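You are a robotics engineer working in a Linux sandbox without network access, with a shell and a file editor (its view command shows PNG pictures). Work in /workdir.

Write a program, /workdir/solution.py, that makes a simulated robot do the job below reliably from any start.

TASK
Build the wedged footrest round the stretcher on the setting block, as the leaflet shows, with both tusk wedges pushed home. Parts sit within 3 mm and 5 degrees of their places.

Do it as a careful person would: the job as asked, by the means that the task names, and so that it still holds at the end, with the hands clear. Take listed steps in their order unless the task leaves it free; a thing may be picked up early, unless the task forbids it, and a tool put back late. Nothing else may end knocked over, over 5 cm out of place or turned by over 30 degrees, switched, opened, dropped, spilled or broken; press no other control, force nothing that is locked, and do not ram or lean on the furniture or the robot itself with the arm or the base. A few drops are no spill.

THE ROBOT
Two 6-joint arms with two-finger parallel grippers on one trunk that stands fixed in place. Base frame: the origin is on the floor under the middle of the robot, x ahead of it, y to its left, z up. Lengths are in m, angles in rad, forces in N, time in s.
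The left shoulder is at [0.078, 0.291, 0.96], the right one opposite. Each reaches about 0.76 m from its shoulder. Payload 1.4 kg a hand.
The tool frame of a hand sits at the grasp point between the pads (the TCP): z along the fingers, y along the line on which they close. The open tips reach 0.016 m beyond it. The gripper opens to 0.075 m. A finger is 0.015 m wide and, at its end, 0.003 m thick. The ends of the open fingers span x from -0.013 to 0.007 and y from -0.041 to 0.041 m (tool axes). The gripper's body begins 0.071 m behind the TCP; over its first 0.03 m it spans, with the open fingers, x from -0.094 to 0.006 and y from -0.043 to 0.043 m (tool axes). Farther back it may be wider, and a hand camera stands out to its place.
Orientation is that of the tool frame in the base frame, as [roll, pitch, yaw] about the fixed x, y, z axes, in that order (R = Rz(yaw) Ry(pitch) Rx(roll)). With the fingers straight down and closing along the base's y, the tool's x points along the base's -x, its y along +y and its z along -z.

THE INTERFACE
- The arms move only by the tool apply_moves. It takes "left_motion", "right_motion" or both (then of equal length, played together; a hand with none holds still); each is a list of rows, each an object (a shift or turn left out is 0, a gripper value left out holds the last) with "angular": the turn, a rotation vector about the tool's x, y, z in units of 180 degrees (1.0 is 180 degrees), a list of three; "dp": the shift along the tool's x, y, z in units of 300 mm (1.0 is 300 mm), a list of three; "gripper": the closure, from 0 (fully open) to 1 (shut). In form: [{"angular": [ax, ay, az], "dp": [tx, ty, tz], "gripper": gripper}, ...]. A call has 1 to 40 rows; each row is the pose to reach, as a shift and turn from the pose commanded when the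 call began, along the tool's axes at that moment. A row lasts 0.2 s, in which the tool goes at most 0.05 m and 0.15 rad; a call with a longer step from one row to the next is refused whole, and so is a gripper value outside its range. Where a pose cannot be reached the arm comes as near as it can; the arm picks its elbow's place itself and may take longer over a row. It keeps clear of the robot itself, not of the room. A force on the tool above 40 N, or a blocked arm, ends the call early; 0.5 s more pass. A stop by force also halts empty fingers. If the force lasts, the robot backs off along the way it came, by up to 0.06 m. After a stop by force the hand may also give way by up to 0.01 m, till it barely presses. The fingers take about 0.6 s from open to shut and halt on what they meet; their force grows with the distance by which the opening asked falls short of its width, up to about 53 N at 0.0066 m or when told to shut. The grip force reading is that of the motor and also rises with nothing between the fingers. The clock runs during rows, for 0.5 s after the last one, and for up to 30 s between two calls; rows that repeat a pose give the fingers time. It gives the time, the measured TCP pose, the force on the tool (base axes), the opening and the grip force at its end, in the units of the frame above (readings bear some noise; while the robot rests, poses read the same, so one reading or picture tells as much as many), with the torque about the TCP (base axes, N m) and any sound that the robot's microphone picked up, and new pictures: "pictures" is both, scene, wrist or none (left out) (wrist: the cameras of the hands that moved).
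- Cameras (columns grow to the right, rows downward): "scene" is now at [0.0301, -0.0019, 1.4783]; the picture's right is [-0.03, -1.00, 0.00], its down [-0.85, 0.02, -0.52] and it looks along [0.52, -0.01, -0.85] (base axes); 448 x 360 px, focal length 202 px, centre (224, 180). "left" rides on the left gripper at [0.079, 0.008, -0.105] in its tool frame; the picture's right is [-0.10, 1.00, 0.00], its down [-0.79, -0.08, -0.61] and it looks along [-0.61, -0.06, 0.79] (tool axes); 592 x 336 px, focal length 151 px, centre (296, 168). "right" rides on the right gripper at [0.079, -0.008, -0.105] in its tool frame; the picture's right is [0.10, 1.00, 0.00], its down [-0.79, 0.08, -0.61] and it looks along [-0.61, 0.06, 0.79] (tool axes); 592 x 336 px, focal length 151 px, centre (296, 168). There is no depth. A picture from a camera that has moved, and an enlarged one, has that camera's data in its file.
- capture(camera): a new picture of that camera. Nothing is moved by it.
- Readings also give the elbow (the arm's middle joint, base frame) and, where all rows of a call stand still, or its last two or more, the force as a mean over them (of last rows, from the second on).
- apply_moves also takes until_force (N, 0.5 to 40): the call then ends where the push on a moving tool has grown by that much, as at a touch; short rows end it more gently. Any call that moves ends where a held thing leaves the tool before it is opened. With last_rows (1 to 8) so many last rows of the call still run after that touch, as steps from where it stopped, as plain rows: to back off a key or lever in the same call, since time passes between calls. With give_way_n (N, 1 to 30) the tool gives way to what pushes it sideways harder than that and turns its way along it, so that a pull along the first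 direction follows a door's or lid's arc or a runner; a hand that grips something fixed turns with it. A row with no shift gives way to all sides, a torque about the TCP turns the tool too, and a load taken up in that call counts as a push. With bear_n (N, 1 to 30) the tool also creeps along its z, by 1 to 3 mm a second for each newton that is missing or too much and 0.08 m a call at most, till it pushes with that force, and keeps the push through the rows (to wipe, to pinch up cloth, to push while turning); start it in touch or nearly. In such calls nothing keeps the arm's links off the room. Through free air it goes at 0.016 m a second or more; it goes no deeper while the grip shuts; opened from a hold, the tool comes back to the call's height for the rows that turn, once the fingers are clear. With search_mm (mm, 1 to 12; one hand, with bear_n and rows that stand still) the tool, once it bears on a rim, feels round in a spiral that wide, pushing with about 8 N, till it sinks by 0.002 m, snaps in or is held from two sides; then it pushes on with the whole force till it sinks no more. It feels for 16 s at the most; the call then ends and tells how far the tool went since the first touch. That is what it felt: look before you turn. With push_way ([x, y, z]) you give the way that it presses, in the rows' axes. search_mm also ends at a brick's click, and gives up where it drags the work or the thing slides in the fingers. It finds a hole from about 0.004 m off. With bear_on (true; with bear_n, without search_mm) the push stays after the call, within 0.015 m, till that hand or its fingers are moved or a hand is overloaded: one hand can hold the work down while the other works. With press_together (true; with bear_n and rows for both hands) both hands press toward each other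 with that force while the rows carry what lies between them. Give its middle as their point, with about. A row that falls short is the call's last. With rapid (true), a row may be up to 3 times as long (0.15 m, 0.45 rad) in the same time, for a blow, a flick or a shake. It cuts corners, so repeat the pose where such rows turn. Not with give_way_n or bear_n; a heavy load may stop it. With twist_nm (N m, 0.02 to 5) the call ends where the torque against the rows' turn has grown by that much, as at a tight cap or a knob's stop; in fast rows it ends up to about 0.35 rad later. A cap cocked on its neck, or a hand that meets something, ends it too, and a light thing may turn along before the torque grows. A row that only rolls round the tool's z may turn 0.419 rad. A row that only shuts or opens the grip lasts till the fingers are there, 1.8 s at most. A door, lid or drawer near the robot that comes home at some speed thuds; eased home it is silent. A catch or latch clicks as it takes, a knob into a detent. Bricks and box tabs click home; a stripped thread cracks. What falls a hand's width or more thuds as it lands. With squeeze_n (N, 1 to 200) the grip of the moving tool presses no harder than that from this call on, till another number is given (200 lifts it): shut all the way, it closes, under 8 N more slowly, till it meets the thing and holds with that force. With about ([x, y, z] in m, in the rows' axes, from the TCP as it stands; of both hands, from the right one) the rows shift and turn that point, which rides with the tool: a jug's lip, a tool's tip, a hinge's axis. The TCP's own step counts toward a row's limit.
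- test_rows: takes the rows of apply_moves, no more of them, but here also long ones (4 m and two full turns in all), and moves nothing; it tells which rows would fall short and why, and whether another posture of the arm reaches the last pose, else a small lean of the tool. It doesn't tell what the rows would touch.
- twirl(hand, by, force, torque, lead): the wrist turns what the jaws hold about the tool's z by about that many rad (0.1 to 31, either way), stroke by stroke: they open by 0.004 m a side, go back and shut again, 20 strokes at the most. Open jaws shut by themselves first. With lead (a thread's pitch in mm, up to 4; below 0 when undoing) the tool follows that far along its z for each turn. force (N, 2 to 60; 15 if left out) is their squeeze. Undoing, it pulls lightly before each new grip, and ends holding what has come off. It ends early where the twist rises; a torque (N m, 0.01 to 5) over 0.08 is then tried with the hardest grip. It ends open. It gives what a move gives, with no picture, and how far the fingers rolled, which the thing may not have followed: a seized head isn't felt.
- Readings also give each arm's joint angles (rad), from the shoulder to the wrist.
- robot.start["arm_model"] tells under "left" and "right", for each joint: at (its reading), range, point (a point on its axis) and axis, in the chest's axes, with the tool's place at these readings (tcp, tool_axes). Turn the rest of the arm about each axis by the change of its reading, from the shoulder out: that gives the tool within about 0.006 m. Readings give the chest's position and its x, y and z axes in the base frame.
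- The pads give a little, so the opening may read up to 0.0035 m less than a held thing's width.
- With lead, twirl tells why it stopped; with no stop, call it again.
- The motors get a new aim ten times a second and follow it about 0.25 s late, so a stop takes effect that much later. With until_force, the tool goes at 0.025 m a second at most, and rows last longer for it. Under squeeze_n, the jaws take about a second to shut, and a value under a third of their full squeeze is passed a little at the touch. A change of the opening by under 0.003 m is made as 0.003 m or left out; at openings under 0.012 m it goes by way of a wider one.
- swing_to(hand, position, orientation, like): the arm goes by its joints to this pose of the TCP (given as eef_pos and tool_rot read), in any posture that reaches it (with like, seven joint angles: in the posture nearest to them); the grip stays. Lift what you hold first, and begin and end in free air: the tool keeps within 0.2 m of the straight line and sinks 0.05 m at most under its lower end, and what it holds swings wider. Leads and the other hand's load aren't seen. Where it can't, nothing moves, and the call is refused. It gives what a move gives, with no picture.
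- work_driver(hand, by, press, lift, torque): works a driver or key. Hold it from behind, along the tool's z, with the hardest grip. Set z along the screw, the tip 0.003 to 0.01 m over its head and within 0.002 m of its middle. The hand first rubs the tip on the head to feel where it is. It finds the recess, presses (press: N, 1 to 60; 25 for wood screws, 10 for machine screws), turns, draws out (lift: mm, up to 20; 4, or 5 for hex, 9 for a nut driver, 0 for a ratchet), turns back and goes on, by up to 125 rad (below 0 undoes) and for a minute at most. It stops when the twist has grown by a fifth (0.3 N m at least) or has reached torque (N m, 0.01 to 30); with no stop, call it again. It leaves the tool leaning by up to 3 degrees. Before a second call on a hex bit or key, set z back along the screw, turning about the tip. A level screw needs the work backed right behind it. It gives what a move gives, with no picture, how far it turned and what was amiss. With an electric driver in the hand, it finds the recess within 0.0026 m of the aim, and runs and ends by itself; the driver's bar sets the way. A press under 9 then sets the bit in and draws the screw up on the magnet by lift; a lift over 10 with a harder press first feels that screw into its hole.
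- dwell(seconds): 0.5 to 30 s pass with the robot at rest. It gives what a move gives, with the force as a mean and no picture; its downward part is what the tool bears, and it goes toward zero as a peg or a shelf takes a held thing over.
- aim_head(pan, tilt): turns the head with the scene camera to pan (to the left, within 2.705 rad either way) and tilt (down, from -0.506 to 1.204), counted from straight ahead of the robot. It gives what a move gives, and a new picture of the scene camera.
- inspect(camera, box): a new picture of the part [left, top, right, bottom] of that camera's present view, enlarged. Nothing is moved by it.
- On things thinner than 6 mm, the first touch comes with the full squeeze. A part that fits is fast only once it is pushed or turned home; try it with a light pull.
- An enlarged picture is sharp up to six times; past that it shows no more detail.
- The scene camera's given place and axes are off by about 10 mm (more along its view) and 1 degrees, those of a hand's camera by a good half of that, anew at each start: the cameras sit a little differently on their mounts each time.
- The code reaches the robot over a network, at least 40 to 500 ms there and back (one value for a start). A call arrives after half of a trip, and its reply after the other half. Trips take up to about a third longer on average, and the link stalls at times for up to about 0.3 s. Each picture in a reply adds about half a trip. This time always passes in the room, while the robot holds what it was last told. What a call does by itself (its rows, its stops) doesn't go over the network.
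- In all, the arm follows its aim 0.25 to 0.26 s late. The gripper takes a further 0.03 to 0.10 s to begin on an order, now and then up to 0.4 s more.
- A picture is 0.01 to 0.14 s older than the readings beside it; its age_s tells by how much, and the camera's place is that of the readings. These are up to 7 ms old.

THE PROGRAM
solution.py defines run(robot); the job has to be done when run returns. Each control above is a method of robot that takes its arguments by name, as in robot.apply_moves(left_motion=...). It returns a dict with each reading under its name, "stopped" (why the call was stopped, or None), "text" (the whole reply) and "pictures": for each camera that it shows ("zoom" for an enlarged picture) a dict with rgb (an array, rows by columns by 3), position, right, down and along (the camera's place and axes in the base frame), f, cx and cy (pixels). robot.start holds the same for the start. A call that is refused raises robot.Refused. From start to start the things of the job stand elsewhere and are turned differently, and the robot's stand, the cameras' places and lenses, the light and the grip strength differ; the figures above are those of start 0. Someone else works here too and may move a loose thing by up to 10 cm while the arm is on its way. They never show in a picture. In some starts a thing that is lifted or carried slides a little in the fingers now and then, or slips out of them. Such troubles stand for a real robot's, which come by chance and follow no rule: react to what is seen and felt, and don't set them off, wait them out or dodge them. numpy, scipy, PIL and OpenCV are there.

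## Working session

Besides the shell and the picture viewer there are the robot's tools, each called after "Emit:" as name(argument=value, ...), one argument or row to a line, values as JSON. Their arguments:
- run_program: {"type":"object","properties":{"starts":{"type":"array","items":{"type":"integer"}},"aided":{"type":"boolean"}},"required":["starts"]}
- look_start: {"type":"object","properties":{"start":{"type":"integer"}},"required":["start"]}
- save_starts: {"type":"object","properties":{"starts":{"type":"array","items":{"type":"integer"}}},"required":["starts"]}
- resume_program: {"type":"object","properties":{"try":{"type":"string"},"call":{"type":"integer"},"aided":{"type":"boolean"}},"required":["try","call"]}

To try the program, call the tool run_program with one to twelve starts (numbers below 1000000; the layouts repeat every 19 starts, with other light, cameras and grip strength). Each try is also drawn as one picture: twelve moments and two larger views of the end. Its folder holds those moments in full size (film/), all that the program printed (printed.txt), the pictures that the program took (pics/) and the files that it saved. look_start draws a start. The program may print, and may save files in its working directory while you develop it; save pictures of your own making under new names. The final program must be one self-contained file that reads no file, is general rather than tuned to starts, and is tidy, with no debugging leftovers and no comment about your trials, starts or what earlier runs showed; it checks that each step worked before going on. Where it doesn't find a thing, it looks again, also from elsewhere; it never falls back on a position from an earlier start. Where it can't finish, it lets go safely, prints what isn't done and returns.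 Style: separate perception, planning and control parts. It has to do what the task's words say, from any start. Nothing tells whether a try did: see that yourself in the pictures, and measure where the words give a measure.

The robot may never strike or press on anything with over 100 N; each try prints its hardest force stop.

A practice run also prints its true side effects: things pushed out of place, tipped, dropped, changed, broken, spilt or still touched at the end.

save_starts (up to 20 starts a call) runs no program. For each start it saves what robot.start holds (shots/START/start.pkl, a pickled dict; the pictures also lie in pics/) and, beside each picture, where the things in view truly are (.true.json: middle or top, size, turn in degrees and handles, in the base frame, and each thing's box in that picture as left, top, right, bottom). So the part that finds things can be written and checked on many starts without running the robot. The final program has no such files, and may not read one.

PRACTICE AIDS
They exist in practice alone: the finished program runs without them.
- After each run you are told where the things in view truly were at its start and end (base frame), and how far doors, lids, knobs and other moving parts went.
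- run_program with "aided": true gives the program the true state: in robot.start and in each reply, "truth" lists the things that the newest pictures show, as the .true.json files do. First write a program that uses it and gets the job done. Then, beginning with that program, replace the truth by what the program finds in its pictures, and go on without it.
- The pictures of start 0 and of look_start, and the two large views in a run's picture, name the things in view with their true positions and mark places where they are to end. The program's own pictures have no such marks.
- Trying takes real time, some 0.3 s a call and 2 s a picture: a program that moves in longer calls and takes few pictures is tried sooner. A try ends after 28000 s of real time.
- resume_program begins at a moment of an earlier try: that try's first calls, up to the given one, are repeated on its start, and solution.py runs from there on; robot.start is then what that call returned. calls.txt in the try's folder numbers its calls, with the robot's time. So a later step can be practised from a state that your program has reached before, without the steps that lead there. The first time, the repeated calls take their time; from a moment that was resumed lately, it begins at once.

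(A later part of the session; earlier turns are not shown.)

```bash
cd /workdir && cat src/p_plan.py
```

```text
# ======================================================================================
# Planning: grips and ways
# ======================================================================================

PAD = 8 * MM
TRAVEL_HEIGHT = 0.905
LEAST_ROOM = 0.08
TAKE_LEANS = np.array([0, 6, -6, 12, -12, 18, -18, 24, -24]) * DEG
LEG_RUN = 60 * MM
LEG_WAY = Shape(grain=50).add_box((-10, 74), (-68, 68), (-70, 60))


def grips_of(kind):
    """All the tool's poses on a part of this kind, in the part's axes, and how far off the best hold each is."""
    yaw = 0 if kind.across is Y else np.pi / 2
    grips = [pose(hold, hand_turn(yaw + flip, tilt)) @ pose(-PAD * Z) for hold in kind.holds
             for flip in ([0, np.pi] if kind.turns == 1 else [0]) for tilt in np.arange(-90, 91, 10) * DEG]
    grips = np.array(grips)
    return grips, np.linalg.norm((grips @ pose(PAD * Z))[:, :3, 3] - kind.holds[0], axis=1)


def fill_in(corners, stride=12 * MM):
    """The poses along straight ways from corner to corner."""
    poses = list(corners[:1])
    for start, end in zip(corners, corners[1:]):
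        poses += between(start, end, int(np.linalg.norm(end[:3, 3] - start[:3, 3]) / stride) + 1)
    return np.array(poses)


class Move:
    """How a part gets to a goal: by which arm and grip, and by which shifts it leaves its place.

    For the arm to reach so far, the hand may have to lean about the part's long axis: then take differs
    from grip (both are in the part's axes), or the part arrives turned by lean.
    """

    def __init__(self, part, arm, goal, take=None, grip=None, way_out=None, lean=0 * X, cost=0.0):
        self.part, self.arm, self.goal, self.take, self.grip = part, arm, goal, take, grip
        self.way_out, self.lean, self.cost = way_out, lean, cost
        self.base, self.place, self.seat, self.gates, self.drop, self.aside = None, goal, None, (), 0.0, 0 * X

    def into(self, base, seat=None, drop=0.0, aside=0 * X):
        """The goal is a drop over a seat on the stretcher or over a hole in the peg holder, not on the table.

        The part comes down to its first gate so far aside.
        """
        self.base, self.seat, self.drop, self.aside, self.cost = base, seat, drop, aside, self.cost + 100 * drop
        self.place = shifted(inverse(base.world) @ self.goal, -drop * Z)
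        self.gates = self.part.kind.gates if seat else [13 * MM]
        return self

    def is_awkward(self):
        return np.linalg.norm(self.lean) > 7 * DEG or abs(self.grip[0, 3]) > 90 * MM or self.drop > 6 * MM


class Planner:
    def __init__(self, rig, bench):
        self.rig, self.bench, self.trunk = rig, bench, Frame(np.eye(4), TRUNK)

    def hand_gap(self, arm, angles, opening, things):
        """For each set of angles, how much room the arm has beyond a margin that grows away from the fingertips."""
        frames = arm.frames(angles)
        hand = np.vstack([PALM.skin, apply(arm.camera.local, CAMERA.skin),
                          *(shape.skin + sign * opening / 2 * Y for sign, shape in FINGERS.items())])
        links = [apply(frames[:, index], link.shape.skin) for index, link in enumerate(arm.links, 1)]
        points = np.concatenate([apply(frames[:, 6], hand), *links[1:]], axis=1)
        margins = np.full(points.shape[1], 12 * MM)
        margins[:len(hand)] = 1.2 * MM + 0.04 * (16 * MM - hand[:, 2])
        room = np.minimum(gaps(points, things), points[..., 2] - TABLE) - margins
        return np.minimum(room.min(axis=1), self.body_gap(arm, angles, hand[len(PALM.skin)::3]))

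    def body_gap(self, arm, angles, points):
        """How far points of the hand stay from the trunk and the upper arm, as the robot itself reckons it."""
        frames = arm.chain.frames(angles)
        local = apply(np.linalg.inv(frames[:, 1]) @ frames[:, 6], points)
        from_arm = np.linalg.norm(local - np.clip(local[..., 2:], 0, arm.chain.lengths[1]) * Z, axis=-1) - 55 * MM
        return np.minimum(gaps(apply(frames[:, 6], points), [self.trunk]), from_arm).min(axis=1)

    def climb(self, arm, tool, shifts, top=TRAVEL_HEIGHT):
        """The tool's corners through the shifts and then up to the top, drawn in as far as the arm needs."""
        corners = [tool] + [shifted(tool, shift) for shift in shifts]
        inward = unit((arm.chain.base[:3, 3] - tool[:3, 3]) * (1, 1, 0))
        up = max(top - corners[-1][2, 3], 20 * MM) * Z
        tops = np.array([shifted(corners[-1], up + pull * inward) for pull in np.arange(0, 0.1, 0.01)])
        return corners + [tops[np.argmax(arm.angles_for(tops)[1] > LEAST_ROOM)]]

    def is_clear(self, arm, corners, opening, things):
        angles, room = arm.angles_for(fill_in(corners))
        return room.min() > LEAST_ROOM and self.hand_gap(arm, angles, opening, things).min() > 0

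    def ways_out(self, part, things):
        """The shifts by which the part can leave its place: straight up, or first aside."""
        load = np.vstack([apply(other.world, other.shape.skin) for other in self.bench.with_riders(part)])
        things = [thing for thing in things if not thing.rides_on(part) and thing is not part.parent]
        needed = min(3 * MM, gaps(load, things).min() - 0.5 * MM)
        height = (30 if part.parent is None else 40) * MM * Z

        def room(shifts):
            return gaps(load + shifts[:, None], things, 12 * MM).min(axis=1)

        rises = np.outer(np.arange(0, 100, 8) * MM, Z)
        if room(rises).min() > needed:
            return [[height]]
        ways = []
        for angle in np.arange(16) * np.pi / 8:
            for aside in np.outer(np.arange(15, 240, 15) * MM, rotation(angle * Z) @ part.world[:3, 0]) + 4 * MM * Z:
                if room(aside[None])[0] < needed:
                    break
                above = room(aside + rises)
                if above.min() > needed and above[4:].min() > 8 * MM:
                    ways.append([4 * MM * Z, aside, aside + height])
                    break
        return sorted(ways, key=lambda way: np.linalg.norm(way[-1]))

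    def plan(self, part, goal, way_in, arms=None, things=None, leans=(0,), stays=False):
        """The handiest move of the part to the goal pose among the things, or None. One that stays is not lifted."""
        kind, start, count = part.kind, part.world, len(part.kind.symmetries)
        things = self.bench.things() if things is None else things
        others = [thing for thing in things if not thing.rides_on(part)]
        grips, off_centre = grips_of(kind)
        take_leans = TAKE_LEANS if kind in (RAIL, TREAD) else (0,)
        options = []
        for arm in arms or self.rig.arms:
            takes, take_costs = self.stances(arm, start, kind, grips, take_leans, 30 * MM)
            gives, give_costs = self.stances(arm, goal, kind, grips, leans, way_in[-1][2])
            totals = take_costs.min(axis=1) + give_costs.min(axis=1) + off_centre * 25
            options += [(totals[index], arm, grips[index], takes[index], take_costs[index], gives[index], give_costs[index])
                        for index in np.flatnonzero(np.isfinite(totals))]
        ways_out = self.ways_out(part, things) if options and not stays else [[30 * MM * Z]]

        def handy(arm, tools, costs, opening, obstacles):
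            ranked = np.argsort(costs)[:min(14, np.isfinite(costs).sum())]
            return ranked[self.hand_gap(arm, arm.angles_for(tools[ranked])[0], opening, obstacles) > 0]

        best, least = None, np.inf
        for total, arm, grip, takes, take_costs, gives, give_costs in sorted(options, key=lambda option: option[0]):
            if total > least - 0.05 or not ways_out:
                break
            take_options = handy(arm, takes, take_costs, kind.opening, things)
            give = next((index for index in (handy(arm, gives, give_costs, kind.width + 6 * MM, others) if len(take_options) else ())
                         if self.is_clear(arm, self.climb(arm, gives[index], way_in), kind.width, others)
                         and self.is_clear(arm, self.climb(arm, gives[index], [20 * MM * Z]), kind.width + 6 * MM, others)),
                        None)
            take, way_out = next(((index, way) for index in (() if give is None else take_options)
                                  if self.is_clear(arm, self.climb(arm, takes[index], [30 * MM * Z]), kind.opening, things)
                                  for way in ways_out
                                  if self.is_clear(arm, self.climb(arm, takes[index], way), kind.width, others)), (None, None))
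            cost = np.inf if take is None else total + take_costs[take] - take_costs.min() + give_costs[give] - give_costs.min()
            if cost < least:
                own, other = kind.symmetries[take % count], kind.symmetries[give % count]
                best, least = Move(part, arm, goal @ other @ inverse(own), inverse(start) @ takes[take], own @ grip,
                                   way_out, leans[give // count] * goal[:3, 0], cost), cost
        return best

    def stances(self, arm, place, kind, grips, leans, rise):
        """For each grip, the tool's poses on a part at this place, and how awkward each is for the arm."""
        places = [turned_about(place, place[:3, 3], lean * place[:3, 0]) @ kind.symmetries for lean in leans]
        tools = np.concatenate(places) @ grips[:, None]
        room = np.minimum(arm.angles_for(tools)[1], arm.angles_for(pose(rise * Z) @ tools)[1])
        tilt = np.arctan2(-tools[..., 2, 0], -tools[..., 2, 2])
        costs = np.abs(tilt - 10 * DEG) + 4 * np.maximum(0.4 - room, 0) + 25 * np.repeat(np.abs(leans), len(kind.symmetries))
        return tools, np.where((room > LEAST_ROOM) & (np.abs(tilt) < 75 * DEG), costs, np.inf)

    def plan_fitting(self, part, seat, things=None):
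        """The move that brings a part to the seat or, if it is a leg, before its tenon."""
        kind, stretcher = part.kind, self.bench.stretcher
        goal = stretcher.world @ place_of(*seat)
        if kind is LEG:
            outward = LEG_RUN * goal[:3, 0]
            way_in, stays = [outward, outward + 30 * MM * Z], part is self.bench.occupant(seat)
            move = self.plan(part, goal, way_in, [self.rig.arms[seat[1] > 0]], things, stays=stays)
            return move and move.into(stretcher, seat)
        leans = np.array([0, 2, 4, 6, 9]) * DEG if kind in (RAIL, TREAD) else (0,)
        aside = 11 * MM * goal[:3, 0] * (kind is WEDGE)
        for drop in kind.drops:
            above = (kind.gates[0] - drop + 12 * MM) * Z
            move = self.plan(part, shifted(goal, drop * Z), [above, above + aside], things=things, leans=leans)
            if move:
                return move.into(stretcher, seat, drop, aside)
        return None

    def plan_press(self, seat):
        """The arm, and its tool's pose on the part, with which the shut fingertips best push it down into its seat."""
        bench, kind, place = self.bench, seat[0], place_of(*seat)
        part, alongs = bench.occupant(seat), {WEDGE: (2, 5), PEG: (0,)}.get(kind, (0, -40, 40, -80, 80))
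        points = apply(place, [(along * MM, 0, kind.shape.high[2]) for along in alongs])
        points = apply(bench.stretcher.world, points + bench.stray_of(seat, points))
        yaws = yaw_of(bench.stretcher.world) + np.arange(0, 360, 15) * DEG
        stances = list(itertools.product(points, yaws, np.arange(-10, 51, 10) * DEG))
        tools = np.array([pose(point, hand_turn(yaw, tilt)) @ pose(-16 * MM * Z) for point, yaw, tilt in stances])
        costs = np.array([abs(tilt) - 100 * point[2] for point, _, tilt in stances])
        others, options = [thing for thing in bench.things() if thing is not part], []
        for arm in self.rig.arms:
            room = np.minimum(*(arm.angles_for(pose(height * Z) @ tools)[1] for height in (-0.06, 0.04)))
            options += [(cost + 4 * max(0.4 - spare, 0), arm, tool)
                        for cost, tool, spare in zip(costs, tools, room) if spare > LEAST_ROOM]
        for _, arm, tool in sorted(options, key=lambda option: option[0]):
            if self.is_clear(arm, self.climb(arm, shifted(tool, -bench.height_in(seat) * Z), [30 * MM * Z]), 3 * MM, others):
                return arm, inverse(part.world) @ tool
        raise Trouble(f"the fingertips do not get at the {part.name}")

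    def is_handy(self, part, seat):
        move = self.plan_fitting(part, seat)
        return move is not None and not move.is_awkward()

    def to_come(self, kinds):
        """The parts of these kinds as they will stand in the footrest."""
        return [Frame(place_of(*seat), seat[0].shape, self.bench.stretcher) for seat in SEATS if seat[0] in kinds]

    def site(self):
        """The room that the legs need to slide on."""
        return [Frame(place_of(LEG, end), LEG_WAY, self.bench.stretcher) for end in SIGNS]

    def can_serve(self, parts, seats):
        """Whether the parts can be shared out so that one can be brought to each seat."""
        possible = functools.cache(lambda part, seat: self.plan_fitting(part, seat) is not None)
        return any(all(map(possible, order, seats)) for order in itertools.permutations(parts))

    def can_take(self, part, things=None):
        leans = TAKE_LEANS if part.kind in (RAIL, TREAD) else (0,)
        return self.plan(part, part.world, [30 * MM * Z], things=things, leans=leans) is not None

    def stays_handy(self, part):
        """Whether the part, or what it holds, can still be taken when the footrest has grown beside it."""
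        bench = self.bench
        if part.kind is LEG:
            return self.can_serve(bench.loose(LEG), bench.open_seats(LEG))
        things = [thing for thing in bench.things() if thing not in bench.loose(LEG)]
        if part.kind is not HOLDER:
            return self.can_take(part, things + self.to_come((LEG, WEDGE, RAIL, TREAD)))
        return all(self.can_take(rider, things + self.to_come([LEG] if rider.kind is WEDGE else [LEG, WEDGE, RAIL]))
                   for rider in bench.with_riders(part) if rider is not part)

    def in_the_way(self, part):
        return gaps(apply(part.world, part.shape.skin), self.site()).min() < 7 * MM

    def free_spots(self, part):
        """Where the part can be left, the nearest first: each a pose and the frame in which it is given.

        Pegs and wedges go into the holder, other parts on the bare table, clear of all things and of the
        site. The peg holder is no part of the footrest, so it gets only as far as a nudge.
        """
        bench, nudge = self.bench, part.kind is HOLDER
        if part.kind in IN_HOLDER:
            taken = [other.local[0, 3] for other in bench.parts if other.parent is bench.holder and other is not part]
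            return [(place, bench.holder) for place in IN_HOLDER[part.kind]
                    if all(abs(place[0, 3] - along) > 15 * MM for along in taken)]
        start = bench.holder_home if nudge else part.world
        reach, pitch, turns = (38 * MM, 6 * MM, np.arange(-20, 21, 4)) if nudge else (0.6, 25 * MM, np.arange(-90, 90, 15))
        shifts = np.arange(-(reach // pitch), reach // pitch + 1) * pitch
        steps = np.array([step for step in itertools.product(shifts, shifts, turns * DEG) if np.hypot(*step[:2]) < reach])
        steps = steps[np.argsort(np.hypot(steps[:, 0], steps[:, 1]) + 0.06 * np.abs(steps[:, 2]))]
        spots = axis_turns(2, steps[:, 2] + yaw_of(start))
        spots[:, :3, 3] = np.c_[start[:2, 3] + steps[:, :2], np.full(len(steps), part.kind.lies_at)]
        outline = np.unique(np.round(part.shape.skin * (1, 1, 0) / (10 * MM)), axis=0, return_index=True)[1]
        points, table = apply(spots, part.shape.skin[outline]), bench.table
        cells = np.clip(np.round(table.cells(points)).astype(int), 0, (len(table.YS) - 1, len(table.XS) - 1))
        on_table = nudge | (table.bare[cells[..., 1], cells[..., 0]].min(axis=1) > 15 * MM)
        spots, points = spots[on_table], points[on_table]
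        others = [thing for thing in bench.things() if not thing.rides_on(part)] + self.site()
        others += [] if nudge else self.to_come([TREAD])
        clear = gaps(points, others).min(axis=1) if len(spots) else np.zeros(0)
        margins = (12 * MM, 8 * MM, 4 * MM) if nudge else (30 * MM, 15 * MM)
        return [(spot, None) for least in margins for spot in spots[clear > least]]

    def plan_shift(self, part, good):
        """A move of the part to a free spot, for which good() holds when the part lies there."""
        tried, apart = [], {HOLDER: 12, PEG: 1, WEDGE: 1}.get(part.kind, 45) * MM
        for spot, base in self.free_spots(part) if self.can_take(part) else ():
            ends = apply(spot, part.shape.box_corners())
            if any(np.abs(ends - other).max() < apart for other in tried):
                continue
            tried.append(ends)
            with part.imagined(spot, base):
                suits, goal = good(), part.world
            move = suits and self.plan(part, goal, [30 * MM * Z])
            if move:
                return move.into(base) if base else move
            if len(tried) > 120:
                break
        return None

    def plan_return(self, arm):
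        """A move that leaves the held part where it came from or at another free spot, with the grip as it is."""
        part, origin = arm.held, arm.origin
        others = [thing for thing in self.bench.things() if not thing.rides_on(part)]
        with part.imagined(origin.local, origin.parent):
            spots = self.free_spots(part)[:600]
            if origin.parent is None and part.kind not in IN_HOLDER and not self.in_the_way(part):
                spots.insert(0, (origin.local, None))
        for (spot, base), symmetry in itertools.product(spots, part.kind.symmetries):
            goal = Frame(spot, parent=base).world @ symmetry
            if self.is_clear(arm, self.climb(arm, goal @ inverse(part.local), [30 * MM * Z]), arm.opening + 8 * MM, others):
                return Move(part, arm, goal).into(base) if base else Move(part, arm, goal)
        raise Trouble(f"there is no spot to put the {part.name} down")

    def route(self, arm, tool, opening):
        """Joint angles that lead the arm, with what it holds, to the tool pose."""
        end, room = arm.angles_for(tool)
        if room < 0:
            raise Trouble(f"the {arm.side} arm does not reach that far")
        held = self.bench.with_riders(arm.hand)
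        things = [thing for thing in self.bench.things() if thing not in held] + self.rig.other(arm).all_parts()
        load = [apply(inverse(arm.hand.world) @ part.world, part.shape.skin[::3]) for part in held]

        def slack(vias):
            corners = [arm.angles, *vias, end]
            angles = np.vstack([np.linspace(a, b, int(np.abs(b - a).max() / 0.06) + 2) for a, b in zip(corners, corners[1:])])
            tools = arm.frames(angles)[:, 6]
            free = self.hand_gap(arm, angles, opening, things)
            for skin in load:
                points = apply(tools, skin)
                free = np.minimum(free, np.minimum(gaps(points, [*things, self.trunk]), points[..., 2] - TABLE).min(axis=1))
            way = np.r_[0, np.cumsum(np.linalg.norm(np.diff(tools[:, :3, 3], axis=0), axis=1))]
            wanted = np.minimum(np.minimum(free[0] + 0.1 * way, free[-1] + 0.1 * (way[-1] - way)) - 3 * MM, 18 * MM)
            return (free - wanted).min(), (free - min(free[0], free[-1], 3 * MM)).min()

        random, best = np.random.default_rng(0), (-np.inf, None)
        ends = arm.frames(np.array([arm.angles, end]))[:, 6]
        for attempt in range(150):
            vias = []
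            if attempt:
                shifts = random.uniform((-0.12, -0.06, 0), (0.03, 0.06, 0.14), (2, 3)) * min(1, 0.3 + attempt / 15)
                vias, room = arm.angles_for(np.array([shifted(*pair) for pair in zip(ends, shifts)]))
                if room.min() < LEAST_ROOM:
                    continue
            spare, least = slack(vias)
            if spare >= 0:
                return [*vias, end]
            if least >= -1 * MM and spare > best[0]:
                best = spare, [*vias, end]
        if best[1] is None:
            raise Trouble(f"no free way for the {arm.side} arm")
        return best[1]
```

```bash
cd /workdir && cat src/r_skill.py
```

```text
# ======================================================================================
# Control: taking, carrying and seating parts
# ======================================================================================

class Skills:
    PECKS = np.array([(0, 0), (0, 0), (0.8, 0), (-0.8, 0), (0, 0.8), (0, -0.8), (0, 0), (1.2, 1.2), (-1.2, -1.2)]) * MM

    def __init__(self, rig, bench, eyes, planner):
        self.rig, self.bench, self.eyes, self.planner = rig, bench, eyes, planner

    def go(self, arm, tool, opening=None):
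        route = self.planner.route(arm, tool, max(arm.opening, opening or 0))
        self.rig.travel({arm: route}, opening)

    def go_over(self, arm, tool, height, opening=None, top=TRAVEL_HEIGHT):
        """To the upper end of the way that leads down to the tool pose. The other hand makes room if it can."""
        other = self.rig.other(arm)
        if other.held is None:
            self.park(other)
        self.go(arm, self.planner.climb(arm, tool, [height * Z], top)[-1], opening)

    @staticmethod
    def resting_pose(arm):
        reading = pose((0.15, arm.sign * 0.55, 1.0), hand_turn(arm.sign * 60 * DEG, 0))
        return arm.frames(arm.chain.solve(reading)[0])[6]

    def park(self, arm):
        if np.linalg.norm(difference(self.resting_pose(arm), arm.hand.world)[:3]) > 0.05:
            self.go(arm, self.resting_pose(arm))

    def orient(self, arm):
        """Learn roughly how the arm's readings are off, by looking straight down on the parts."""
        for across, yaw, tilt in ((0.28, -70, -15), (0.2, 0, 0)):
            self.go(arm, pose((0.33, arm.sign * across, 0.95), hand_turn(arm.sign * yaw * DEG, tilt * DEG)))
            self.eyes.look(arm, corners_of(*self.bench.parts))
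        self.park(arm)

    def see(self, arm, focus, close=(), **options):
        lost = self.eyes.look(arm, focus, close, **options)
        if lost:
            raise Trouble(f"the {lost[0].name} is not where it was")

    def follow(self, arm, corners):
        """Along the corners: slowly while near things, faster on the last stretch."""
        arm.lag = np.zeros(6)
        for corner in corners[:-1]:
            self.rig.move({arm: corner}, 6 * MM)
        self.rig.move({arm: corners[-1]}, 20 * MM)

    def settle(self, arm, tool, tolerance, shake=1.0):
        """To the tool pose through free air, and again till the hand is on the upright line through it."""
        for attempt in range(5):
            self.rig.move({arm: tool}, 5 * MM, shake=shake)
            error = arm.hand.world[:3, 3] - tool[:3, 3]
            if arm.miss(tool) < tolerance and abs(error[2]) < 2.5 * MM:
                break
            if np.linalg.norm(error) > (12 if attempt else 25) * MM:
                raise Trouble(f"something is in the way of the {arm.side} hand")

    def grasp(self, move):
        """Find the part from above, go down to it and shut the fingers on it."""
        arm, part, kind = move.arm, move.part, move.part.kind
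        base, planned = part.parent or part, part.world

        def tool(height=0):
            return shifted(part.world @ move.take, height * Z)

        self.go_over(arm, tool(), 30 * MM, kind.opening)
        self.see(arm, corners_of(base, part), doubts={base: 3, part: 3})
        above = corners_of(part)[:, 2].max() - apply(tool(), 16 * MM * Z)[2]
        if np.abs(corners_of(part) - apply(planned, kind.shape.box_corners())).max() > 12 * MM:
            raise Trouble(f"the {kind.name} has been moved")
        self.rig.move({arm: tool(above + 12 * MM)}, 15 * MM)
        self.see(arm, corners_of(base, part), [corners_of(part)] * (base is not part), doubts={base: 1, part: 1})
        self.settle(arm, tool(above + 6 * MM), 2 * MM, shake=0)
        self.rig.move({arm: tool()}, 5 * MM, shake=0.8)
        if arm.miss(tool()) > 1.5 * MM or abs(arm.hand.world[2, 3] - tool()[2, 3]) > 1.5 * MM:
            self.rig.move({arm: tool()}, 5 * MM, shake=0.8)
        if arm.hand.world[2, 3] > tool(4 * MM)[2, 3]:
            raise Trouble(f"the fingers do not get down to the {kind.name}")
        self.rig.set_opening([arm], 0)
        if not -4.5 * MM < arm.opening - kind.width < 2 * MM:
            raise Trouble(f"the fingers missed the {kind.name}")
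        self.take_over(arm, part)

    def take_over(self, arm, part):
        """The part rides in the hand from now on, flat between the pads."""
        arm.origin = Frame(part.local, parent=part.parent)
        part.attach(arm.hand)
        across = part.local[:3, :3] @ part.kind.across
        if part.kind is PEG:
            across = unit(Y - part.local[:3, 2] * part.local[1, 2])
        local = turned_about(part.local, np.zeros(3), np.cross(across, Y) * np.sign(across[1]))
        part.local, arm.held = shifted(local, -local[1, 3] * Y), part

    def pick(self, move):
        arm, part = move.arm, move.part
        self.grasp(move)
        hanging = arm.hand.world[2, 3] - corners_of(part)[:, 2].min()
        top = max(TRAVEL_HEIGHT, TABLE + 0.095 + hanging)
        self.follow(arm, self.planner.climb(arm, arm.hand.world, move.way_out, top)[1:])
        self.see(arm, corners_of(part))

    def release(self, arms, parent=None):
        """Stop pushing, then open the fingers a little."""
        opening = max(arm.opening for arm in arms) + 8 * MM
        for arm in arms:
            arm.held.attach(parent)
            arm.held, arm.lag = None, np.zeros(6)
        self.rig.move({arm: arm.hand.world for arm in arms}, 5 * MM, HELD)
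        self.rig.set_opening(arms, opening)

    def withdraw(self, arm):
        self.follow(arm, self.planner.climb(arm, arm.hand.world, [30 * MM * Z])[1:])

    def stand(self, arm, place, anchor=None):
        """Bring the held part down on the table at the place, which may be given in an anchor's axes."""
        part = arm.held
        near = [part, anchor] if anchor else [part]

        def tool(height=0):
            return shifted((anchor.world @ place if anchor else place) @ inverse(part.local), height * Z)

        self.go_over(arm, tool(), 30 * MM, top=tool(0.09)[2, 3])
        self.see(arm, corners_of(*near))
        self.rig.move({arm: tool(16 * MM)}, 10 * MM)
        self.see(arm, corners_of(*near), scene=bool(anchor))
        self.settle(arm, tool(5 * MM), 1.2 * MM)
        for _ in range(4):
            self.rig.move({arm: tool(-2 * MM)}, 3 * MM, shake=0.8)
            if arm.hand.world[2, 3] < tool(1 * MM)[2, 3]:
                break

    def leave_on_table(self, arm):
        part = arm.held
        self.release([arm])
        part.local = upright((*part.local[:2, 3], part.kind.lies_at), yaw_of(part.local))
        self.withdraw(arm)

    def deliver(self, move):
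        if move.base:
            self.insert(move)
        else:
            self.stand(move.arm, move.goal)
            self.leave_on_table(move.arm)
            self.see(move.arm, corners_of(move.part), doubts={move.part: 3})

    def retire(self, arm):
        """Whatever went before: leave the arm parked, with nothing in its hand."""
        part, low = arm.held, arm.hand.world[2, 3] < TRAVEL_HEIGHT - 10 * MM
        if part:
            self.rig.set_opening([arm], 0)
        if part and arm.opening < part.kind.width - 4.5 * MM:
            part.attach(None)
            arm.held = None
        elif part and self.bench.is_engaged(part):
            self.release([arm], self.bench.stretcher)
        elif part and corners_of(part)[:, 2].min() < TABLE + 7 * MM:
            self.leave_on_table(arm)
        elif low and not part and arm.opening > 3 * MM:
            self.rig.set_opening([arm], min(arm.opening + 6 * MM, FULL_OPENING))
        if arm.held or arm.hand.world[2, 3] < TRAVEL_HEIGHT - 10 * MM:
            self.withdraw(arm)
        if arm.held:
            self.deliver(self.planner.plan_return(arm))
        self.park(arm)

    def leg_tool(self, arm, seat, out):
        """The tool pose with the held leg so far out from its seat."""
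        return self.bench.stretcher.world @ shifted(seat, np.sign(seat[0, 3]) * out * X) @ inverse(arm.held.local)

    def leg_error(self, arm, seat):
        """How far the held leg is from its seat: outward, across and upward."""
        error = apply(inverse(self.bench.stretcher.world), arm.held.world[:3, 3]) - seat[:3, 3]
        return error * (np.sign(seat[0, 3]), 1, 1)

    def slide(self, tools, squeeze=0, free=LEVEL):
        """Move legs that stand on the table, bearing on it lightly and toward the stretcher's middle."""
        middle = self.bench.stretcher.world[:3, 3]
        forces = {arm: -0.7 * Z + squeeze * unit((middle - arm.held.world[:3, 3]) * (1, 1, 0)) for arm in tools}
        for arm, tool in tools.items():
            if arm.hand.world[2, 3] > tool[2, 3] + 1 * MM:
                arm.lag[2] = max(arm.lag[2] - 1.5 * MM, -8 * MM)
        self.rig.move(tools, 3 * MM, free, forces, shake=1)

    def thread_leg(self, arm, seat):
        """Stand the held leg before the tenon and slide it over the tenon's end."""
        stretcher, leg = self.bench.stretcher, arm.held
        if leg is self.bench.occupant((LEG, np.sign(seat[0, 3]), 0)):
            if self.leg_error(arm, seat)[0] < 47 * MM:
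                return
        else:
            self.stand(arm, shifted(seat, np.sign(seat[0, 3]) * LEG_RUN * X), stretcher)
        for _ in range(5):
            self.slide({arm: self.leg_tool(arm, seat, 56 * MM)})
            self.see(arm, corners_of(leg, stretcher), slack=1.5, scene=True)
            for _ in range(5):
                _, across, up = self.leg_error(arm, seat)
                if abs(across) < 0.7 * MM and up < 1 * MM:
                    break
                self.slide({arm: self.leg_tool(arm, seat, 55 * MM)})
            for out in (50, 45, 40):
                self.slide({arm: self.leg_tool(arm, seat, out * MM)})
            self.see(arm, corners_of(leg, stretcher), doubts={stretcher: 4}, slack=1.5, scene=True)
            if self.leg_error(arm, seat)[0] < 47 * MM:
                return
            arm.lag[:2] = 0
        raise Trouble("a leg does not go on its tenon")

    def close_legs(self, seats):
        """Both hands slide their legs up to the shoulders and leave the stretcher in the middle of its block."""
        stretcher, block = self.bench.stretcher, self.bench.block.world
        legs, ends = [arm.held for arm in seats], np.sign([seat[0, 3] for seat in seats.values()])
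        axis, astray = block[:3, 0], np.zeros(2)

        def tools(out):
            drift = apply(inverse(block), stretcher.world[:3, 3])[0]
            return {arm: shifted(self.leg_tool(arm, seat, out), -(drift + offset) * axis)
                    for (arm, seat), offset in zip(seats.items(), astray)}

        def measure():
            places = self.eyes.along_block(legs)
            astray[:] = places - [apply(inverse(block), leg.world[:3, 3])[0] for leg in legs]
            return places * ends - abs(place_of(LEG, 1)[0, 3])

        for out in np.array([28, 16, 7]) * MM:
            if any(self.leg_error(arm, seat)[0] > out for arm, seat in seats.items()):
                self.slide(tools(out))
        for arm in seats:
            self.see(arm, corners_of(arm.held, stretcher), doubts={stretcher: 4}, slack=1.5, scene=True)
        measure()
        self.slide(tools(3 * MM))
        for attempt in range(6):
            for _ in range(2):
                self.slide(tools(0), 2 + 0.5 * attempt)
                common = np.mean([arm.lag[:3] @ axis for arm in seats])
                for arm in seats:
                    arm.lag[:3] += (common - arm.lag[:3] @ axis) * axis
            outs = measure()
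            if outs.sum() < 1.5 * MM and np.ptp(outs) < 1.8 * MM:
                break
        for arm in seats:
            self.see(arm, corners_of(arm.held, stretcher), doubts={stretcher: 4}, slack=2, scene=True)
        self.release(list(seats), stretcher)
        for arm in seats:
            self.withdraw(arm)
            self.see(arm, corners_of(*legs), doubts={leg: 3 for leg in legs}, scene=True)

    def sink(self, arm, tool, gate, look):
        """Lower the held part through the opening at the gate's height. If it lands on the rim, try anew."""
        for attempt, offset in enumerate(self.PECKS):
            self.settle(arm, tool(gate + 4 * MM), 0.9 * MM)
            if attempt % 2 == 0:
                look()
            if arm.miss(tool(gate + 4 * MM, offset)) > 0.9 * MM:
                self.settle(arm, tool(gate + 4 * MM, offset), 0.9 * MM)
            for depth, shake in ((8, 1), (12, 1.6)):
                self.rig.move({arm: tool(gate - depth * MM, offset)}, 2.5 * MM, 0.5 * LEVEL, shake=shake)
                if arm.hand.world[2, 3] < tool(gate - 4.5 * MM)[2, 3]:
                    return
        raise Trouble(f"the {arm.held.name} does not go into its seat")

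    def drive(self, arm, seat, tool, look):
        """Bear down on the part in the seat, harder and harder, till it is home."""
        for force in (2.5, 3.7, 5, 6.5, 8.5, 11) if seat[0] is WEDGE else (3, 7, 12):
            self.rig.move({arm: tool(0)}, 6 * MM, 0.5 * LEVEL, {arm: -force * Z}, shake=0.6)
            look(slack=1.5)
            if self.bench.height_in(seat) < 0.7 * MM:
                break

    def recentre(self, arm):
        """If the footrest has crept along its block, draw it back by the held part, which sits in it."""
        stretcher, axis = self.bench.stretcher, self.bench.block.world[:3, 0]
        astray = self.eyes.along_block([stretcher])[0]
        way = -np.sign(astray)
        tool = shifted(arm.hand.world, -astray * axis)
        for force in np.arange(1, 7, 0.3) if abs(astray) > 1.4 * MM else ():
            self.rig.move({arm: tool}, 5 * MM, HELD, {arm: way * force * axis}, shake=0.8)
            if way * self.eyes.along_block([stretcher])[0] > -0.7 * MM:
                break

    def insert(self, move):
        """Lower the held part into its seat, let go of it and see that it is down."""
        arm, part, kind, base, place = move.arm, move.part, move.part.kind, move.base, move.place
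        pivot = place[:3, 3] + (move.gates[0] + kind.shape.low[2]) * Z
        lean = move.lean @ base.world[:3, :3]

        def tool(height, offset=(0, 0)):
            raised = turned_about(shifted(place, np.r_[offset, height]), pivot, lean)
            entry = self.bench.entry(move.seat, height) if move.seat else np.zeros(6)
            return base.world @ stepped(raised, entry) @ inverse(part.local)

        def look(**options):
            site = apply(base.world @ place, kind.shape.box_corners())
            close = [np.vstack([site, corners_of(part)])] * (kind in (WEDGE, PEG))
            self.see(arm, corners_of(part, *self.bench.with_riders(base)), close, **{"scene": True, **options})

        self.go_over(arm, shifted(tool(move.drop), move.aside), move.gates[0] - move.drop + 14 * MM)
        look(scene=False)
        self.rig.move({arm: shifted(tool(move.gates[0] + 12 * MM), move.aside)}, 6 * MM)
        for gate in move.gates:
            self.sink(arm, tool, gate, look)
        self.rig.move({arm: tool(move.drop or -4 * MM)}, 4 * MM, 0.5 * LEVEL, shake=1)
        if kind is WEDGE and move.seat and not move.drop:
            self.drive(arm, move.seat, tool, look)
        if kind in (RAIL, TREAD) and move.seat[2] < 0:
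            self.recentre(arm)
        self.release([arm], base)
        part.local = place
        self.withdraw(arm)
        look(doubts={part: 3, base: 2})

    def press(self, seat, arm, stance):
        """Push down with the shut fingertips on the part in the seat. The stance is the tool's pose on it."""
        part = self.bench.occupant(seat)

        def tool(height):
            return shifted(part.world @ stance, height * Z)

        def look(**options):
            self.see(arm, corners_of(part, *self.bench.fitted(LEG)), [corners_of(part)], doubts={part: 2}, **options)

        self.go_over(arm, tool(0), 30 * MM, 0)
        look()
        self.settle(arm, tool(22 * MM), 2 * MM, shake=0)
        look(scene=True)
        if self.bench.height_in(seat) > 1 * MM:
            self.settle(arm, tool(5 * MM), 1.2 * MM)
            self.rig.move({arm: tool(-5 * MM)}, 3 * MM, 0.5 * LEVEL, shake=1)
            self.drive(arm, seat, tool, look)
            self.rig.move({arm: tool(0)}, 8 * MM, HELD)
        self.withdraw(arm)
        look(scene=True)
```

```bash
cd /workdir && cat src/s_job.py; cat dev/build.py dev/ld.py dev/sm.sh dev/sub.py; cat dev/dbg.py; python3 dev/t16.py
```

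```text
# ======================================================================================
# Planning: the steps of the leaflet
# ======================================================================================

class Job:
    TRIES = 3

    def __init__(self, robot):
        self.rig, self.bench = Rig(robot), Bench()
        self.eyes, self.planner = Eyes(self.rig, self.bench), Planner(self.rig, self.bench)
        self.skills = Skills(self.rig, self.bench, self.eyes, self.planner)

    def prepare(self):
        bench = self.bench
        for arm in self.rig.arms:
            self.eyes.calibrate(arm)
        self.rig.travel({arm: [arm.angles_for(self.skills.resting_pose(arm))[0]] for arm in self.rig.arms})
        self.eyes.aim_head()
        bench.table = self.eyes.map_table()
        bench.leaflets = bench.table.find_leaflets()
        self.seek([part for part in bench.parts if part.parent is None])
        self.eyes.level_head(bench.table)
        if bench.stretcher.world[0, 1] < 0:
            bench.stretcher.local = bench.stretcher.local @ STRETCHER.symmetries[1]
        bench.block.local, bench.holder_home = bench.stretcher.world, bench.holder.world
        bench.table.mark_bare(bench.parts)
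        for arm in self.rig.arms:
            self.skills.orient(arm)

    def seek(self, missing):
        bench = self.bench
        left = find_parts(bench.table, missing, bench.things())
        if left:
            raise Trouble(f"the {left[0].name} is not to be seen")
        if bench.holder in missing:
            bench.holder_home = bench.holder.world

    def take_stock(self):
        """With both hands out of the way, see where everything is now."""
        bench = self.bench
        for arm in self.rig.arms:
            self.skills.retire(arm)
        bench.table = self.eyes.map_table()
        self.seek(self.eyes.review(bench.table, [part for part in bench.parts if part.parent is None]))
        bench.table.mark_bare(bench.parts)

    def shift(self, part, good):
        """Put a part down elsewhere, so that good() holds. Tells whether there was such a spot."""
        move = self.planner.plan_shift(part, good)
        if move:
            self.skills.pick(move)
            self.skills.deliver(move)
        return move is not None

    def uncover(self, part):
        """If a neighbour keeps the fingers from the part, put that neighbour elsewhere."""
        bench, planner, skin = self.bench, self.planner, apply(part.world, part.shape.skin)
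        neighbours = [other for other in bench.parts if other.parent is None and other not in (part, bench.stretcher)]
        for other in sorted(neighbours, key=lambda other: gaps(skin, [other], 0.2).min())[:3]:
            if planner.can_take(part):
                break
            if planner.can_take(part, [thing for thing in bench.things() if not thing.rides_on(other)]):
                self.shift(other, lambda: planner.stays_handy(other) and planner.can_take(part))

    def clear_site(self):
        bench, planner = self.bench, self.planner
        for part in (*bench.loose(RAIL), *bench.loose(TREAD), bench.holder):
            if planner.in_the_way(part) or not planner.stays_handy(part):
                self.uncover(part)
                if not self.shift(part, lambda: planner.stays_handy(part)) and planner.in_the_way(part):
                    if not self.shift(part, lambda: True):
                        raise Trouble(f"the {part.name} can't be got out of the way")

    def choose(self, seat):
        """The handiest move of a loose part to this seat. If there is none that is handy, a part is first laid better."""
        bench, planner, kind = self.bench, self.planner, seat[0]
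        others = [other for other in SEATS if other[0] is kind and other != seat]
        parts = [part for part in bench.loose(kind) if part not in map(bench.occupant, others)]
        later = [other for other in others if not bench.occupant(other)]
        moves = sorted(filter(None, (planner.plan_fitting(part, seat) for part in parts)), key=lambda move: move.cost)
        handy = [move for move in moves if not move.is_awkward()]
        if handy:
            return next((move for move in handy
                         if planner.can_serve([part for part in parts if part is not move.part], later)), handy[0])
        for part in parts:
            self.uncover(part)
            suits = functools.partial(planner.is_handy, part, seat)
            if suits() or self.shift(part, suits) or (part.parent and not moves and self.shift(part.parent, suits)):
                moves = list(filter(None, [planner.plan_fitting(part, seat)]))
                break
        if not moves:
            raise Trouble(f"there is no way to bring a {kind.name} to its place")
        return moves[0]

    def fit_legs(self):
        self.clear_site()
        places = {}
        for arm in self.rig.arms:
            seat = (LEG, -arm.sign, 0)
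            leg = self.bench.occupant(seat)
            move = self.planner.plan_fitting(leg, seat) if leg else self.choose(seat)
            if move is None:
                raise Trouble("the fingers do not get at a leg")
            places[arm] = move.place
            if leg:
                self.skills.grasp(move)
            else:
                self.skills.pick(move)
            self.skills.thread_leg(arm, move.place)
        self.skills.close_legs(places)

    def fit(self, seat, afresh):
        """Fill the seat. A part that sits there badly is pressed down or, to begin afresh, taken out and put in again."""
        bench, part = self.bench, self.bench.occupant(seat)
        if seat[0] is LEG:
            self.fit_legs()
            return
        move = self.choose(seat) if part is None else afresh and self.planner.plan_fitting(part, seat)
        if move:
            self.skills.pick(move)
            self.skills.insert(move)
        if not bench.is_done(seat) or (seat[0] is WEDGE and bench.height_in(seat) > 1.2 * MM):
            self.skills.press(seat, *self.planner.plan_press(seat))

    def build(self):
        self.prepare()
        self.carry_on()

    def carry_on(self):
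        failures, troubled = dict.fromkeys(SEATS, 0), False
        while self.bench.open_seats() and max(failures.values()) < self.TRIES:
            seat = self.bench.open_seats()[0]
            try:
                if troubled:
                    self.take_stock()
                troubled = False
                self.fit(seat, failures[seat] % 2 == 1)
                if not self.bench.is_done(seat):
                    raise Trouble(f"a {seat[0].name} does not sit in its place")
            except Trouble as trouble:
                print("Trouble:", trouble)
                failures[seat], troubled = failures[seat] + 1, True
        for arm in self.rig.arms:
            self.skills.retire(arm)


def run(robot):
    try:
        Job(robot).build()
    except Trouble as trouble:
        print("Not done:", trouble)
import sys,os
src=''.join(open(f'/workdir/src/{f}.py').read() for f in open('/workdir/dev/order.txt').read().split() if os.path.exists(f'/workdir/src/{f}.py'))
if 'final' not in sys.argv:
    src+=open('/workdir/dev/rec.py').read()+f"\nAIDED_SURVEY={'aided' in sys.argv}; SHOW_MOVES={'moves' in sys.argv}\n"+open('/workdir/dev/dbg.py').read()
    for a in sys.argv[1:]:
        if a.endswith('.py'): src+=open(a).read()
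open('/workdir/solution.py','w').write(src); compile(src,'s','exec'); print(len(src.splitlines()),'lines')
exec(open('/workdir/dev/t17.py').read().split("if __name__")[0])
def loadlog(run):
    L=pickle.load(open(f'/workdir/runs/{run}/log.pkl','rb')); return L
def dec(p): return dict(p,rgb=cv2.imdecode(p['rgb'],1))
def load(run,n):
    L=loadlog(run); st=dict(L[0]['r']); st['pictures']={k:dec(p) for k,p in st['pictures'].items()}
    _G['rec']=F=Fake(st); J=Job(F); b=J.bench
    S=[s for s in pickle.load(open(f'/workdir/runs/{run}/states.pkl','rb')) if s['n']<=n][-1]
    fr=[*b.parts,*[a.hand for a in J.rig.arms]]
    for p,(l,i) in zip(b.parts,S['parts']): p.local,p.parent=l,None if i is None else fr[i]
    b.block.local,b.holder_home=S['block'],S['home']; b.table=FakeTable(S['block']); b.table.bare=S['bare'].astype(float)
    b.leaflets=[Frame(l,Shape(grain=100).add_solid(k/MM),name='leaflet') for l,k in S['leaflets']]; J.eyes.head.local=S['head']
    for a,d in zip(J.rig.arms,S['arms']):
        a.state,a.covariance,a.opening,a.rest,a.rest_place=d['state'],d['covariance'],d['opening'],d['rest'],d['rest_place']; a.camera.local=d['mount']; a.sense(d['reading']); a.command=a.reading
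    def put(m): print('   SHIFT',m.part.name,m.arm.side,'lean',round(np.linalg.norm(difference(m.take,m.grip)[3:])/DEG),np.round(m.way_out[-1]*1e3),_six(difference(m.goal,m.part.world))[[0,1,5]]); m.part.local,m.part.parent=m.place,m.base
    J.skills.pick=lambda m:None; J.skills.deliver=put; J.L=L
    return J
for d in runs/$1_start*; do echo "$d: $(grep -c FITTED $d/dbg.txt) fitted, $(tail -n1 $d/dbg.txt)"; grep -E 'Trouble|Error|LOST|Not done|>> (shift|press)' $d/dbg.txt | cut -c1-200; done
def sub(p,*pairs):
    p='/workdir/'+(p if '/' in p else 'src/'+p)+'.py'; s=open(p).read()
    for a,b in zip(pairs[::2],pairs[1::2]):
        assert s.count(a)==1,(p,a,s.count(a))
        s=s.replace(a,b)
    open(p,'w').write(s)


import sys as _sys, traceback as _tb
_G={}
def _overlay(fit,view):
    im=view.rgb[...,::-1].copy()
    for e in fit.edges:
        if e.view is view and hasattr(e,'found'):
            for p,ww in zip(e.pixels,e.misses(1.2)[1]):
                cv2.circle(im,(int(p[0]*16),int(p[1]*16)),14,(0,200,0) if ww>0.45 else (255,0,255),-1,cv2.LINE_AA,4)
    return im
def _six(d): return np.round(np.r_[d[:3]*1e3,d[3:]/DEG],1)
def _wrap(cls,name,before=None,after=None):
    f=getattr(cls,name)
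    def g(self,*a,**k):
        c=before(self,*a,**k) if before else None
        r=f(self,*a,**k)
        if after: after(self,r,c,*a,**k)
        return r
    setattr(cls,name,g)
def _n(): return len(_G['rec'].log)-1
def _save(fit,tag=''):
    ims=[_overlay(fit,v) for v in fit.views]; h=max(i.shape[0] for i in ims)
    cv2.imwrite(f'ov_{_n():04d}{tag}.jpg',np.hstack([np.pad(i,((0,h-i.shape[0]),(0,0),(0,0))) for i in ims]),[cv2.IMWRITE_JPEG_QUALITY,85])
def _after_look(self,lost,t0,arm,*a,**k):
    fit=self.last
    _save(fit)
    _G.setdefault('looks',[]).append(dict(n=_n(),arm=arm.side,hand=arm.hand.local,mount=arm.camera.local,opening=arm.opening,head=stepped(self.head.local,fit.unknowns[self.head]@fit.state[fit.part_of(self.head)]) if self.head in fit.unknowns else None,
        cams=['scene' if v.camera is self.head else 'hand' for v in fit.views],screens=[[f.world for f in a.all_parts()] for a in self.rig.arms],
        parts=[(p.name,p.world,'hand' if p.parent is arm.hand else 'other' if p.parent is not None and not isinstance(p.parent,Part) else p.parent and p.parent.name) for p in self.bench.parts]))
    sup=' '.join(f'{p.name[:3]}:{fit.support(p)[0]:.2f}/{fit.support(p)[1]}' for p in fit.things if fit.support(p)[1])
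    mv=' '.join(f'{f.name[:3]}{_six(difference(f.local,fit.starts[f]))}' for f in fit.unknowns if f.name and np.abs(_six(difference(f.local,fit.starts[f]))).max()>1.2)
    print(f'[{_n()}] look {arm.side[0]} hand{_six(difference(arm.hand.local,fit.starts[arm.hand]))} {sup} | {mv} {'LOST '+str([p.name for p in lost]) if lost else ''} ({_time.time()-t0:.1f}s)')
_wrap(Eyes,'look',lambda *a,**k:_time.time(),_after_look)
def _after_move(self,r,c,tools,*a,**k):
    if _G.get('moves'): print(f'[{_n()}]   move',*[f'{arm.side[0]} err{_six(difference(arm.hand.world,t))} lag{_six(arm.lag)}' for arm,t in tools.items()])
_wrap(Rig,'move',None,_after_move)
_wrap(Rig,'set_opening',None,lambda s,r,c,arms,o:print(f'[{_n()}] opening',o,[a.opening for a in arms]))
_wrap(Eyes,'calibrate',None,lambda s,r,c,arm:print('mount',arm.side,_six(difference(arm.camera.local,arm.given_mount))))
def _after_plan(self,m,t0,*a,**k):
    part=m.part
    if _G.get('quiet') or not m: return
    t=m and m.part.world@m.grip; g=m and m.goal@m.grip
    print(f'[{_n()}] plan',part.name,np.round(part.world[:3,3]*1e3),m and (m.arm.side,np.round(m.grip[:3,3]*1e3),'tilt',round(np.arctan2(-t[2,0],-t[2,2])/DEG),'yaw',round(yaw_of(t@pose(turn=POINTING_DOWN))/DEG),round(yaw_of(g@pose(turn=POINTING_DOWN))/DEG),'lean',round(np.linalg.norm(m.lean)/DEG),len(m.way_out),'drop',round(m.drop*1e3)),f'({_time.time()-t0:.1f}s)')
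_wrap(Job,'choose',lambda *a,**k:_time.time(),_after_plan)
def _after_along(self,r,c,parts): _save(self.last); print(f'[{_n()}] along',np.round(r*1e3,1),'est',[round(apply(inverse(self.bench.block.world),p.world[:3,3])[0]*1e3,1) for p in parts],[round(self.last.support(p)[0],2) for p in parts],_truth('leg board'))
_wrap(Eyes,'along_block',None,_after_along)
def _truth(name):
    for l in _G['rec'].log[::-1]:
        if l['r'].get('pictures') and 'truth' in l['r']: return [[round(c*1e3) for c in t['centre']]+[t['yaw'],t['tilt']] for t in l['r']['truth'] if t['name']==name]
def _say(cls,name): _wrap(cls,name,lambda s,*a,**k:print(f'[{_n()}] >>',name,*[getattr(x,'side',None) or getattr(x,'name',None) or (round(x*1e3) if isinstance(x,float) else '') for x in a]))
for _f in 'stand thread_leg close_legs sink press retire deliver drive recentre'.split(): _say(Skills,_f)
_say(Job,'take_stock'); _say(Job,'shift')
_wrap(Planner,'plan_press',None,lambda s,r,c,*a:print('   press with',r[0].side,'tilt',round(np.arctan2(-r[1][2,0],-r[1][2,2])/DEG)))
def _after_fit(self,r,c,seat,afresh):
    kind,end,side=seat
    p=min(self.bench.fitted(kind),key=lambda p:self.bench.misfit(p,place_of(kind,end,side))[0]); d,a=self.bench.misfit(p,place_of(kind,end,side))
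    print(f'[{_n()}] FITTED',kind.name,end,side,np.round((p.local[:3,3]-place_of(kind,end,side)[:3,3])*1e3,1),round(a/DEG,1),f'{_time.time()-_G["t0"]:.0f}s',_truth('tusk wedge') if kind is WEDGE else '')
_wrap(Job,'fit',None,_after_fit)
def _dump(job,*a,**k):
    b=job.bench; fr=[*b.parts,*[a.hand for a in job.rig.arms]]
    _G.setdefault('states',[]).append(dict(n=_n(),parts=[(p.local,None if p.parent is None else fr.index(p.parent)) for p in b.parts],block=b.block.local,home=b.holder_home,bare=b.table.bare.astype(np.float16),
        leaflets=[(l.local,l.shape.skin) for l in b.leaflets],head=job.eyes.head.local,
        arms=[dict(state=a.state,covariance=a.covariance,reading=a.reading,opening=a.opening,mount=a.camera.local,rest=a.rest,rest_place=a.rest_place) for a in job.rig.arms]))
    _pickle.dump(_G['states'],open('states.pkl','wb'))
_wrap(Job,'fit',_dump); _wrap(Job,'take_stock',_dump)
KINDS={'leg board':LEG,'tenoned stretcher':STRETCHER,'notched rail':RAIL,'tread board':TREAD,'peg holder':HOLDER,'tusk wedge':WEDGE,'walnut peg':PEG}
_run=run
def run(robot):
    _sys.stdout=open('dbg.txt','w',buffering=1); _G['rec']=R=Rec(robot); _G['moves']=SHOW_MOVES; t=_G['t0']=_time.time()
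    try: _run(R)
    except Exception: print(_tb.format_exc())
    finally:
        R.save(); _pickle.dump(_G.get('looks',[]),open('looks.pkl','wb')); print('END',_n(),round(_time.time()-t))
0 S (551,0,-90) L (512,180,-86) (600,-232,-74) R (507,-302,4) (499,-423,148) T (503,277,-5) (491,414,-4) H (412,-80,-81) W (395,27,-81) (430,-194,-81)
1 S (451,50,-90) L (429,239,-106) (473,-190,-69) R (359,-359,162) (344,-264,8) T (410,337,-3) (375,437,8) H (329,-63,-95) W (338,46,-95) (320,-177,-95)
2 S (401,100,-90) L (296,305,-84) (448,-79,-99) R (343,-167,8) (477,-232,-1) T (315,370,-1) (399,516,4) H (298,92,-78) W (276,199,-78) (321,-20,-78)
3 S (551,-150,-90) L (567,29,-94) (563,-381,-80) R (389,-435,59) (609,-158,101) T (481,113,-5) (500,250,6) H (407,-84,-82) W (391,24,-82) (424,-198,-82)
4 S (501,100,-90) L (439,296,-100) (605,-113,-61) R (437,-225,165) (463,-335,-173) T (421,393,-8) (437,497,179) H (382,103,-99) W (399,211,-99) (364,-10,-99)
5 S (451,50,-90) L (420,233,-88) (427,-135,-79) R (373,-253,11) (397,-389,-169) T (490,319,-5) (525,435,9) H (287,-19,-77) W (262,87,-77) (313,-131,-77)
6 S (401,-50,-90) L (387,146,-89) (406,-252,-87) R (402,-345,17) (413,-469,-177) T (338,206,2) (347,351,7) H (275,-13,-122) W (333,79,-122) (215,-111,-122)
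7 S (501,0,-90) L (452,230,-98) (555,-211,-98) R (446,-275,0) (519,-409,47) T (416,344,20) (528,112,5) H  W (382,-4,-101) (338,-223,-101)
8 S (501,0,-90) L (443,186,-100) (466,-184,-91) R (418,-244,9) (626,-427,86) T (423,255,0) (414,345,-5) H (328,-52,-88) W (324,57,-88) (333,-166,-88)
9 S (451,-100,-90) L (534,109,-105) (497,-280,-98) R (378,-371,-12) (423,-528,21) T (403,190,0) (475,292,-11) H (311,-97,-64) W (262,1,-64) (362,-200,-64)
10 S (451,0,-90) L (445,198,-90) (496,-204,-94) R (349,-309,-9) (527,-419,160) T (377,279,-2) (443,405,-11) H (334,25,-118) W (384,122,-118) (281,-77,-118)
11 S (501,50,-90) L (371,199,-88) (410,-175,-62) R (514,-402,20) (409,-276,175) T (467,332,-10) (515,433,179) H (383,37,-91) W (385,146,-91) (381,-78,-91)
12 S (551,0,-90) L (654,176,-86) (555,-235,-52) R (465,-28,-91) (479,-382,-153) T (491,293,0) (563,370,0) H (383,65,-93) W (389,174,-93) (377,-49,-93)
13 S (501,50,-90) L (423,247,-76) (555,-164,-74) R (415,-243,-8) (495,-322,180) T (446,322,0) (453,441,-9) H (372,35,-70) W (335,138,-70) (412,-73,-70)
14 S (551,-50,-90) L (599,147,-84) (508,-287,-57) R (454,12,95) (509,-391,1) T (449,229,3) (484,320,-5) H (345,-44,-91) W (348,65,-91) (342,-159,-91)
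15 S (451,-50,-90) L (519,177,-89) (464,-257,-84) R (350,-447,-18) (431,-331,-12) T (381,265,-175) (436,366,-5) H (330,-102,-91) W (332,7,-91) (328,-217,-91)
16 S (451,-100,-90) L (453,77,-96) (338,-304,-73) R (474,-415,-2) (406,-225,12) T (377,181,-2) (378,268,-2) H (331,-9,-85) W (322,99,-85) (341,-124,-85)
17 S (551,100,-90) L (553,275,-85) (618,-77,-98) R (536,-221,180) (500,-364,11) T (532,389,15) (505,529,-5) H (354,167,-94) W (361,276,-94) (347,52,-94)
18 S (401,0,-90) L (513,176,-95) (466,-206,-54) R (381,-307,6) (329,-365,176) T (398,266,3) (322,363,175) H (221,-117,-87) W (216,-8,-87) (227,-232,-87)
```

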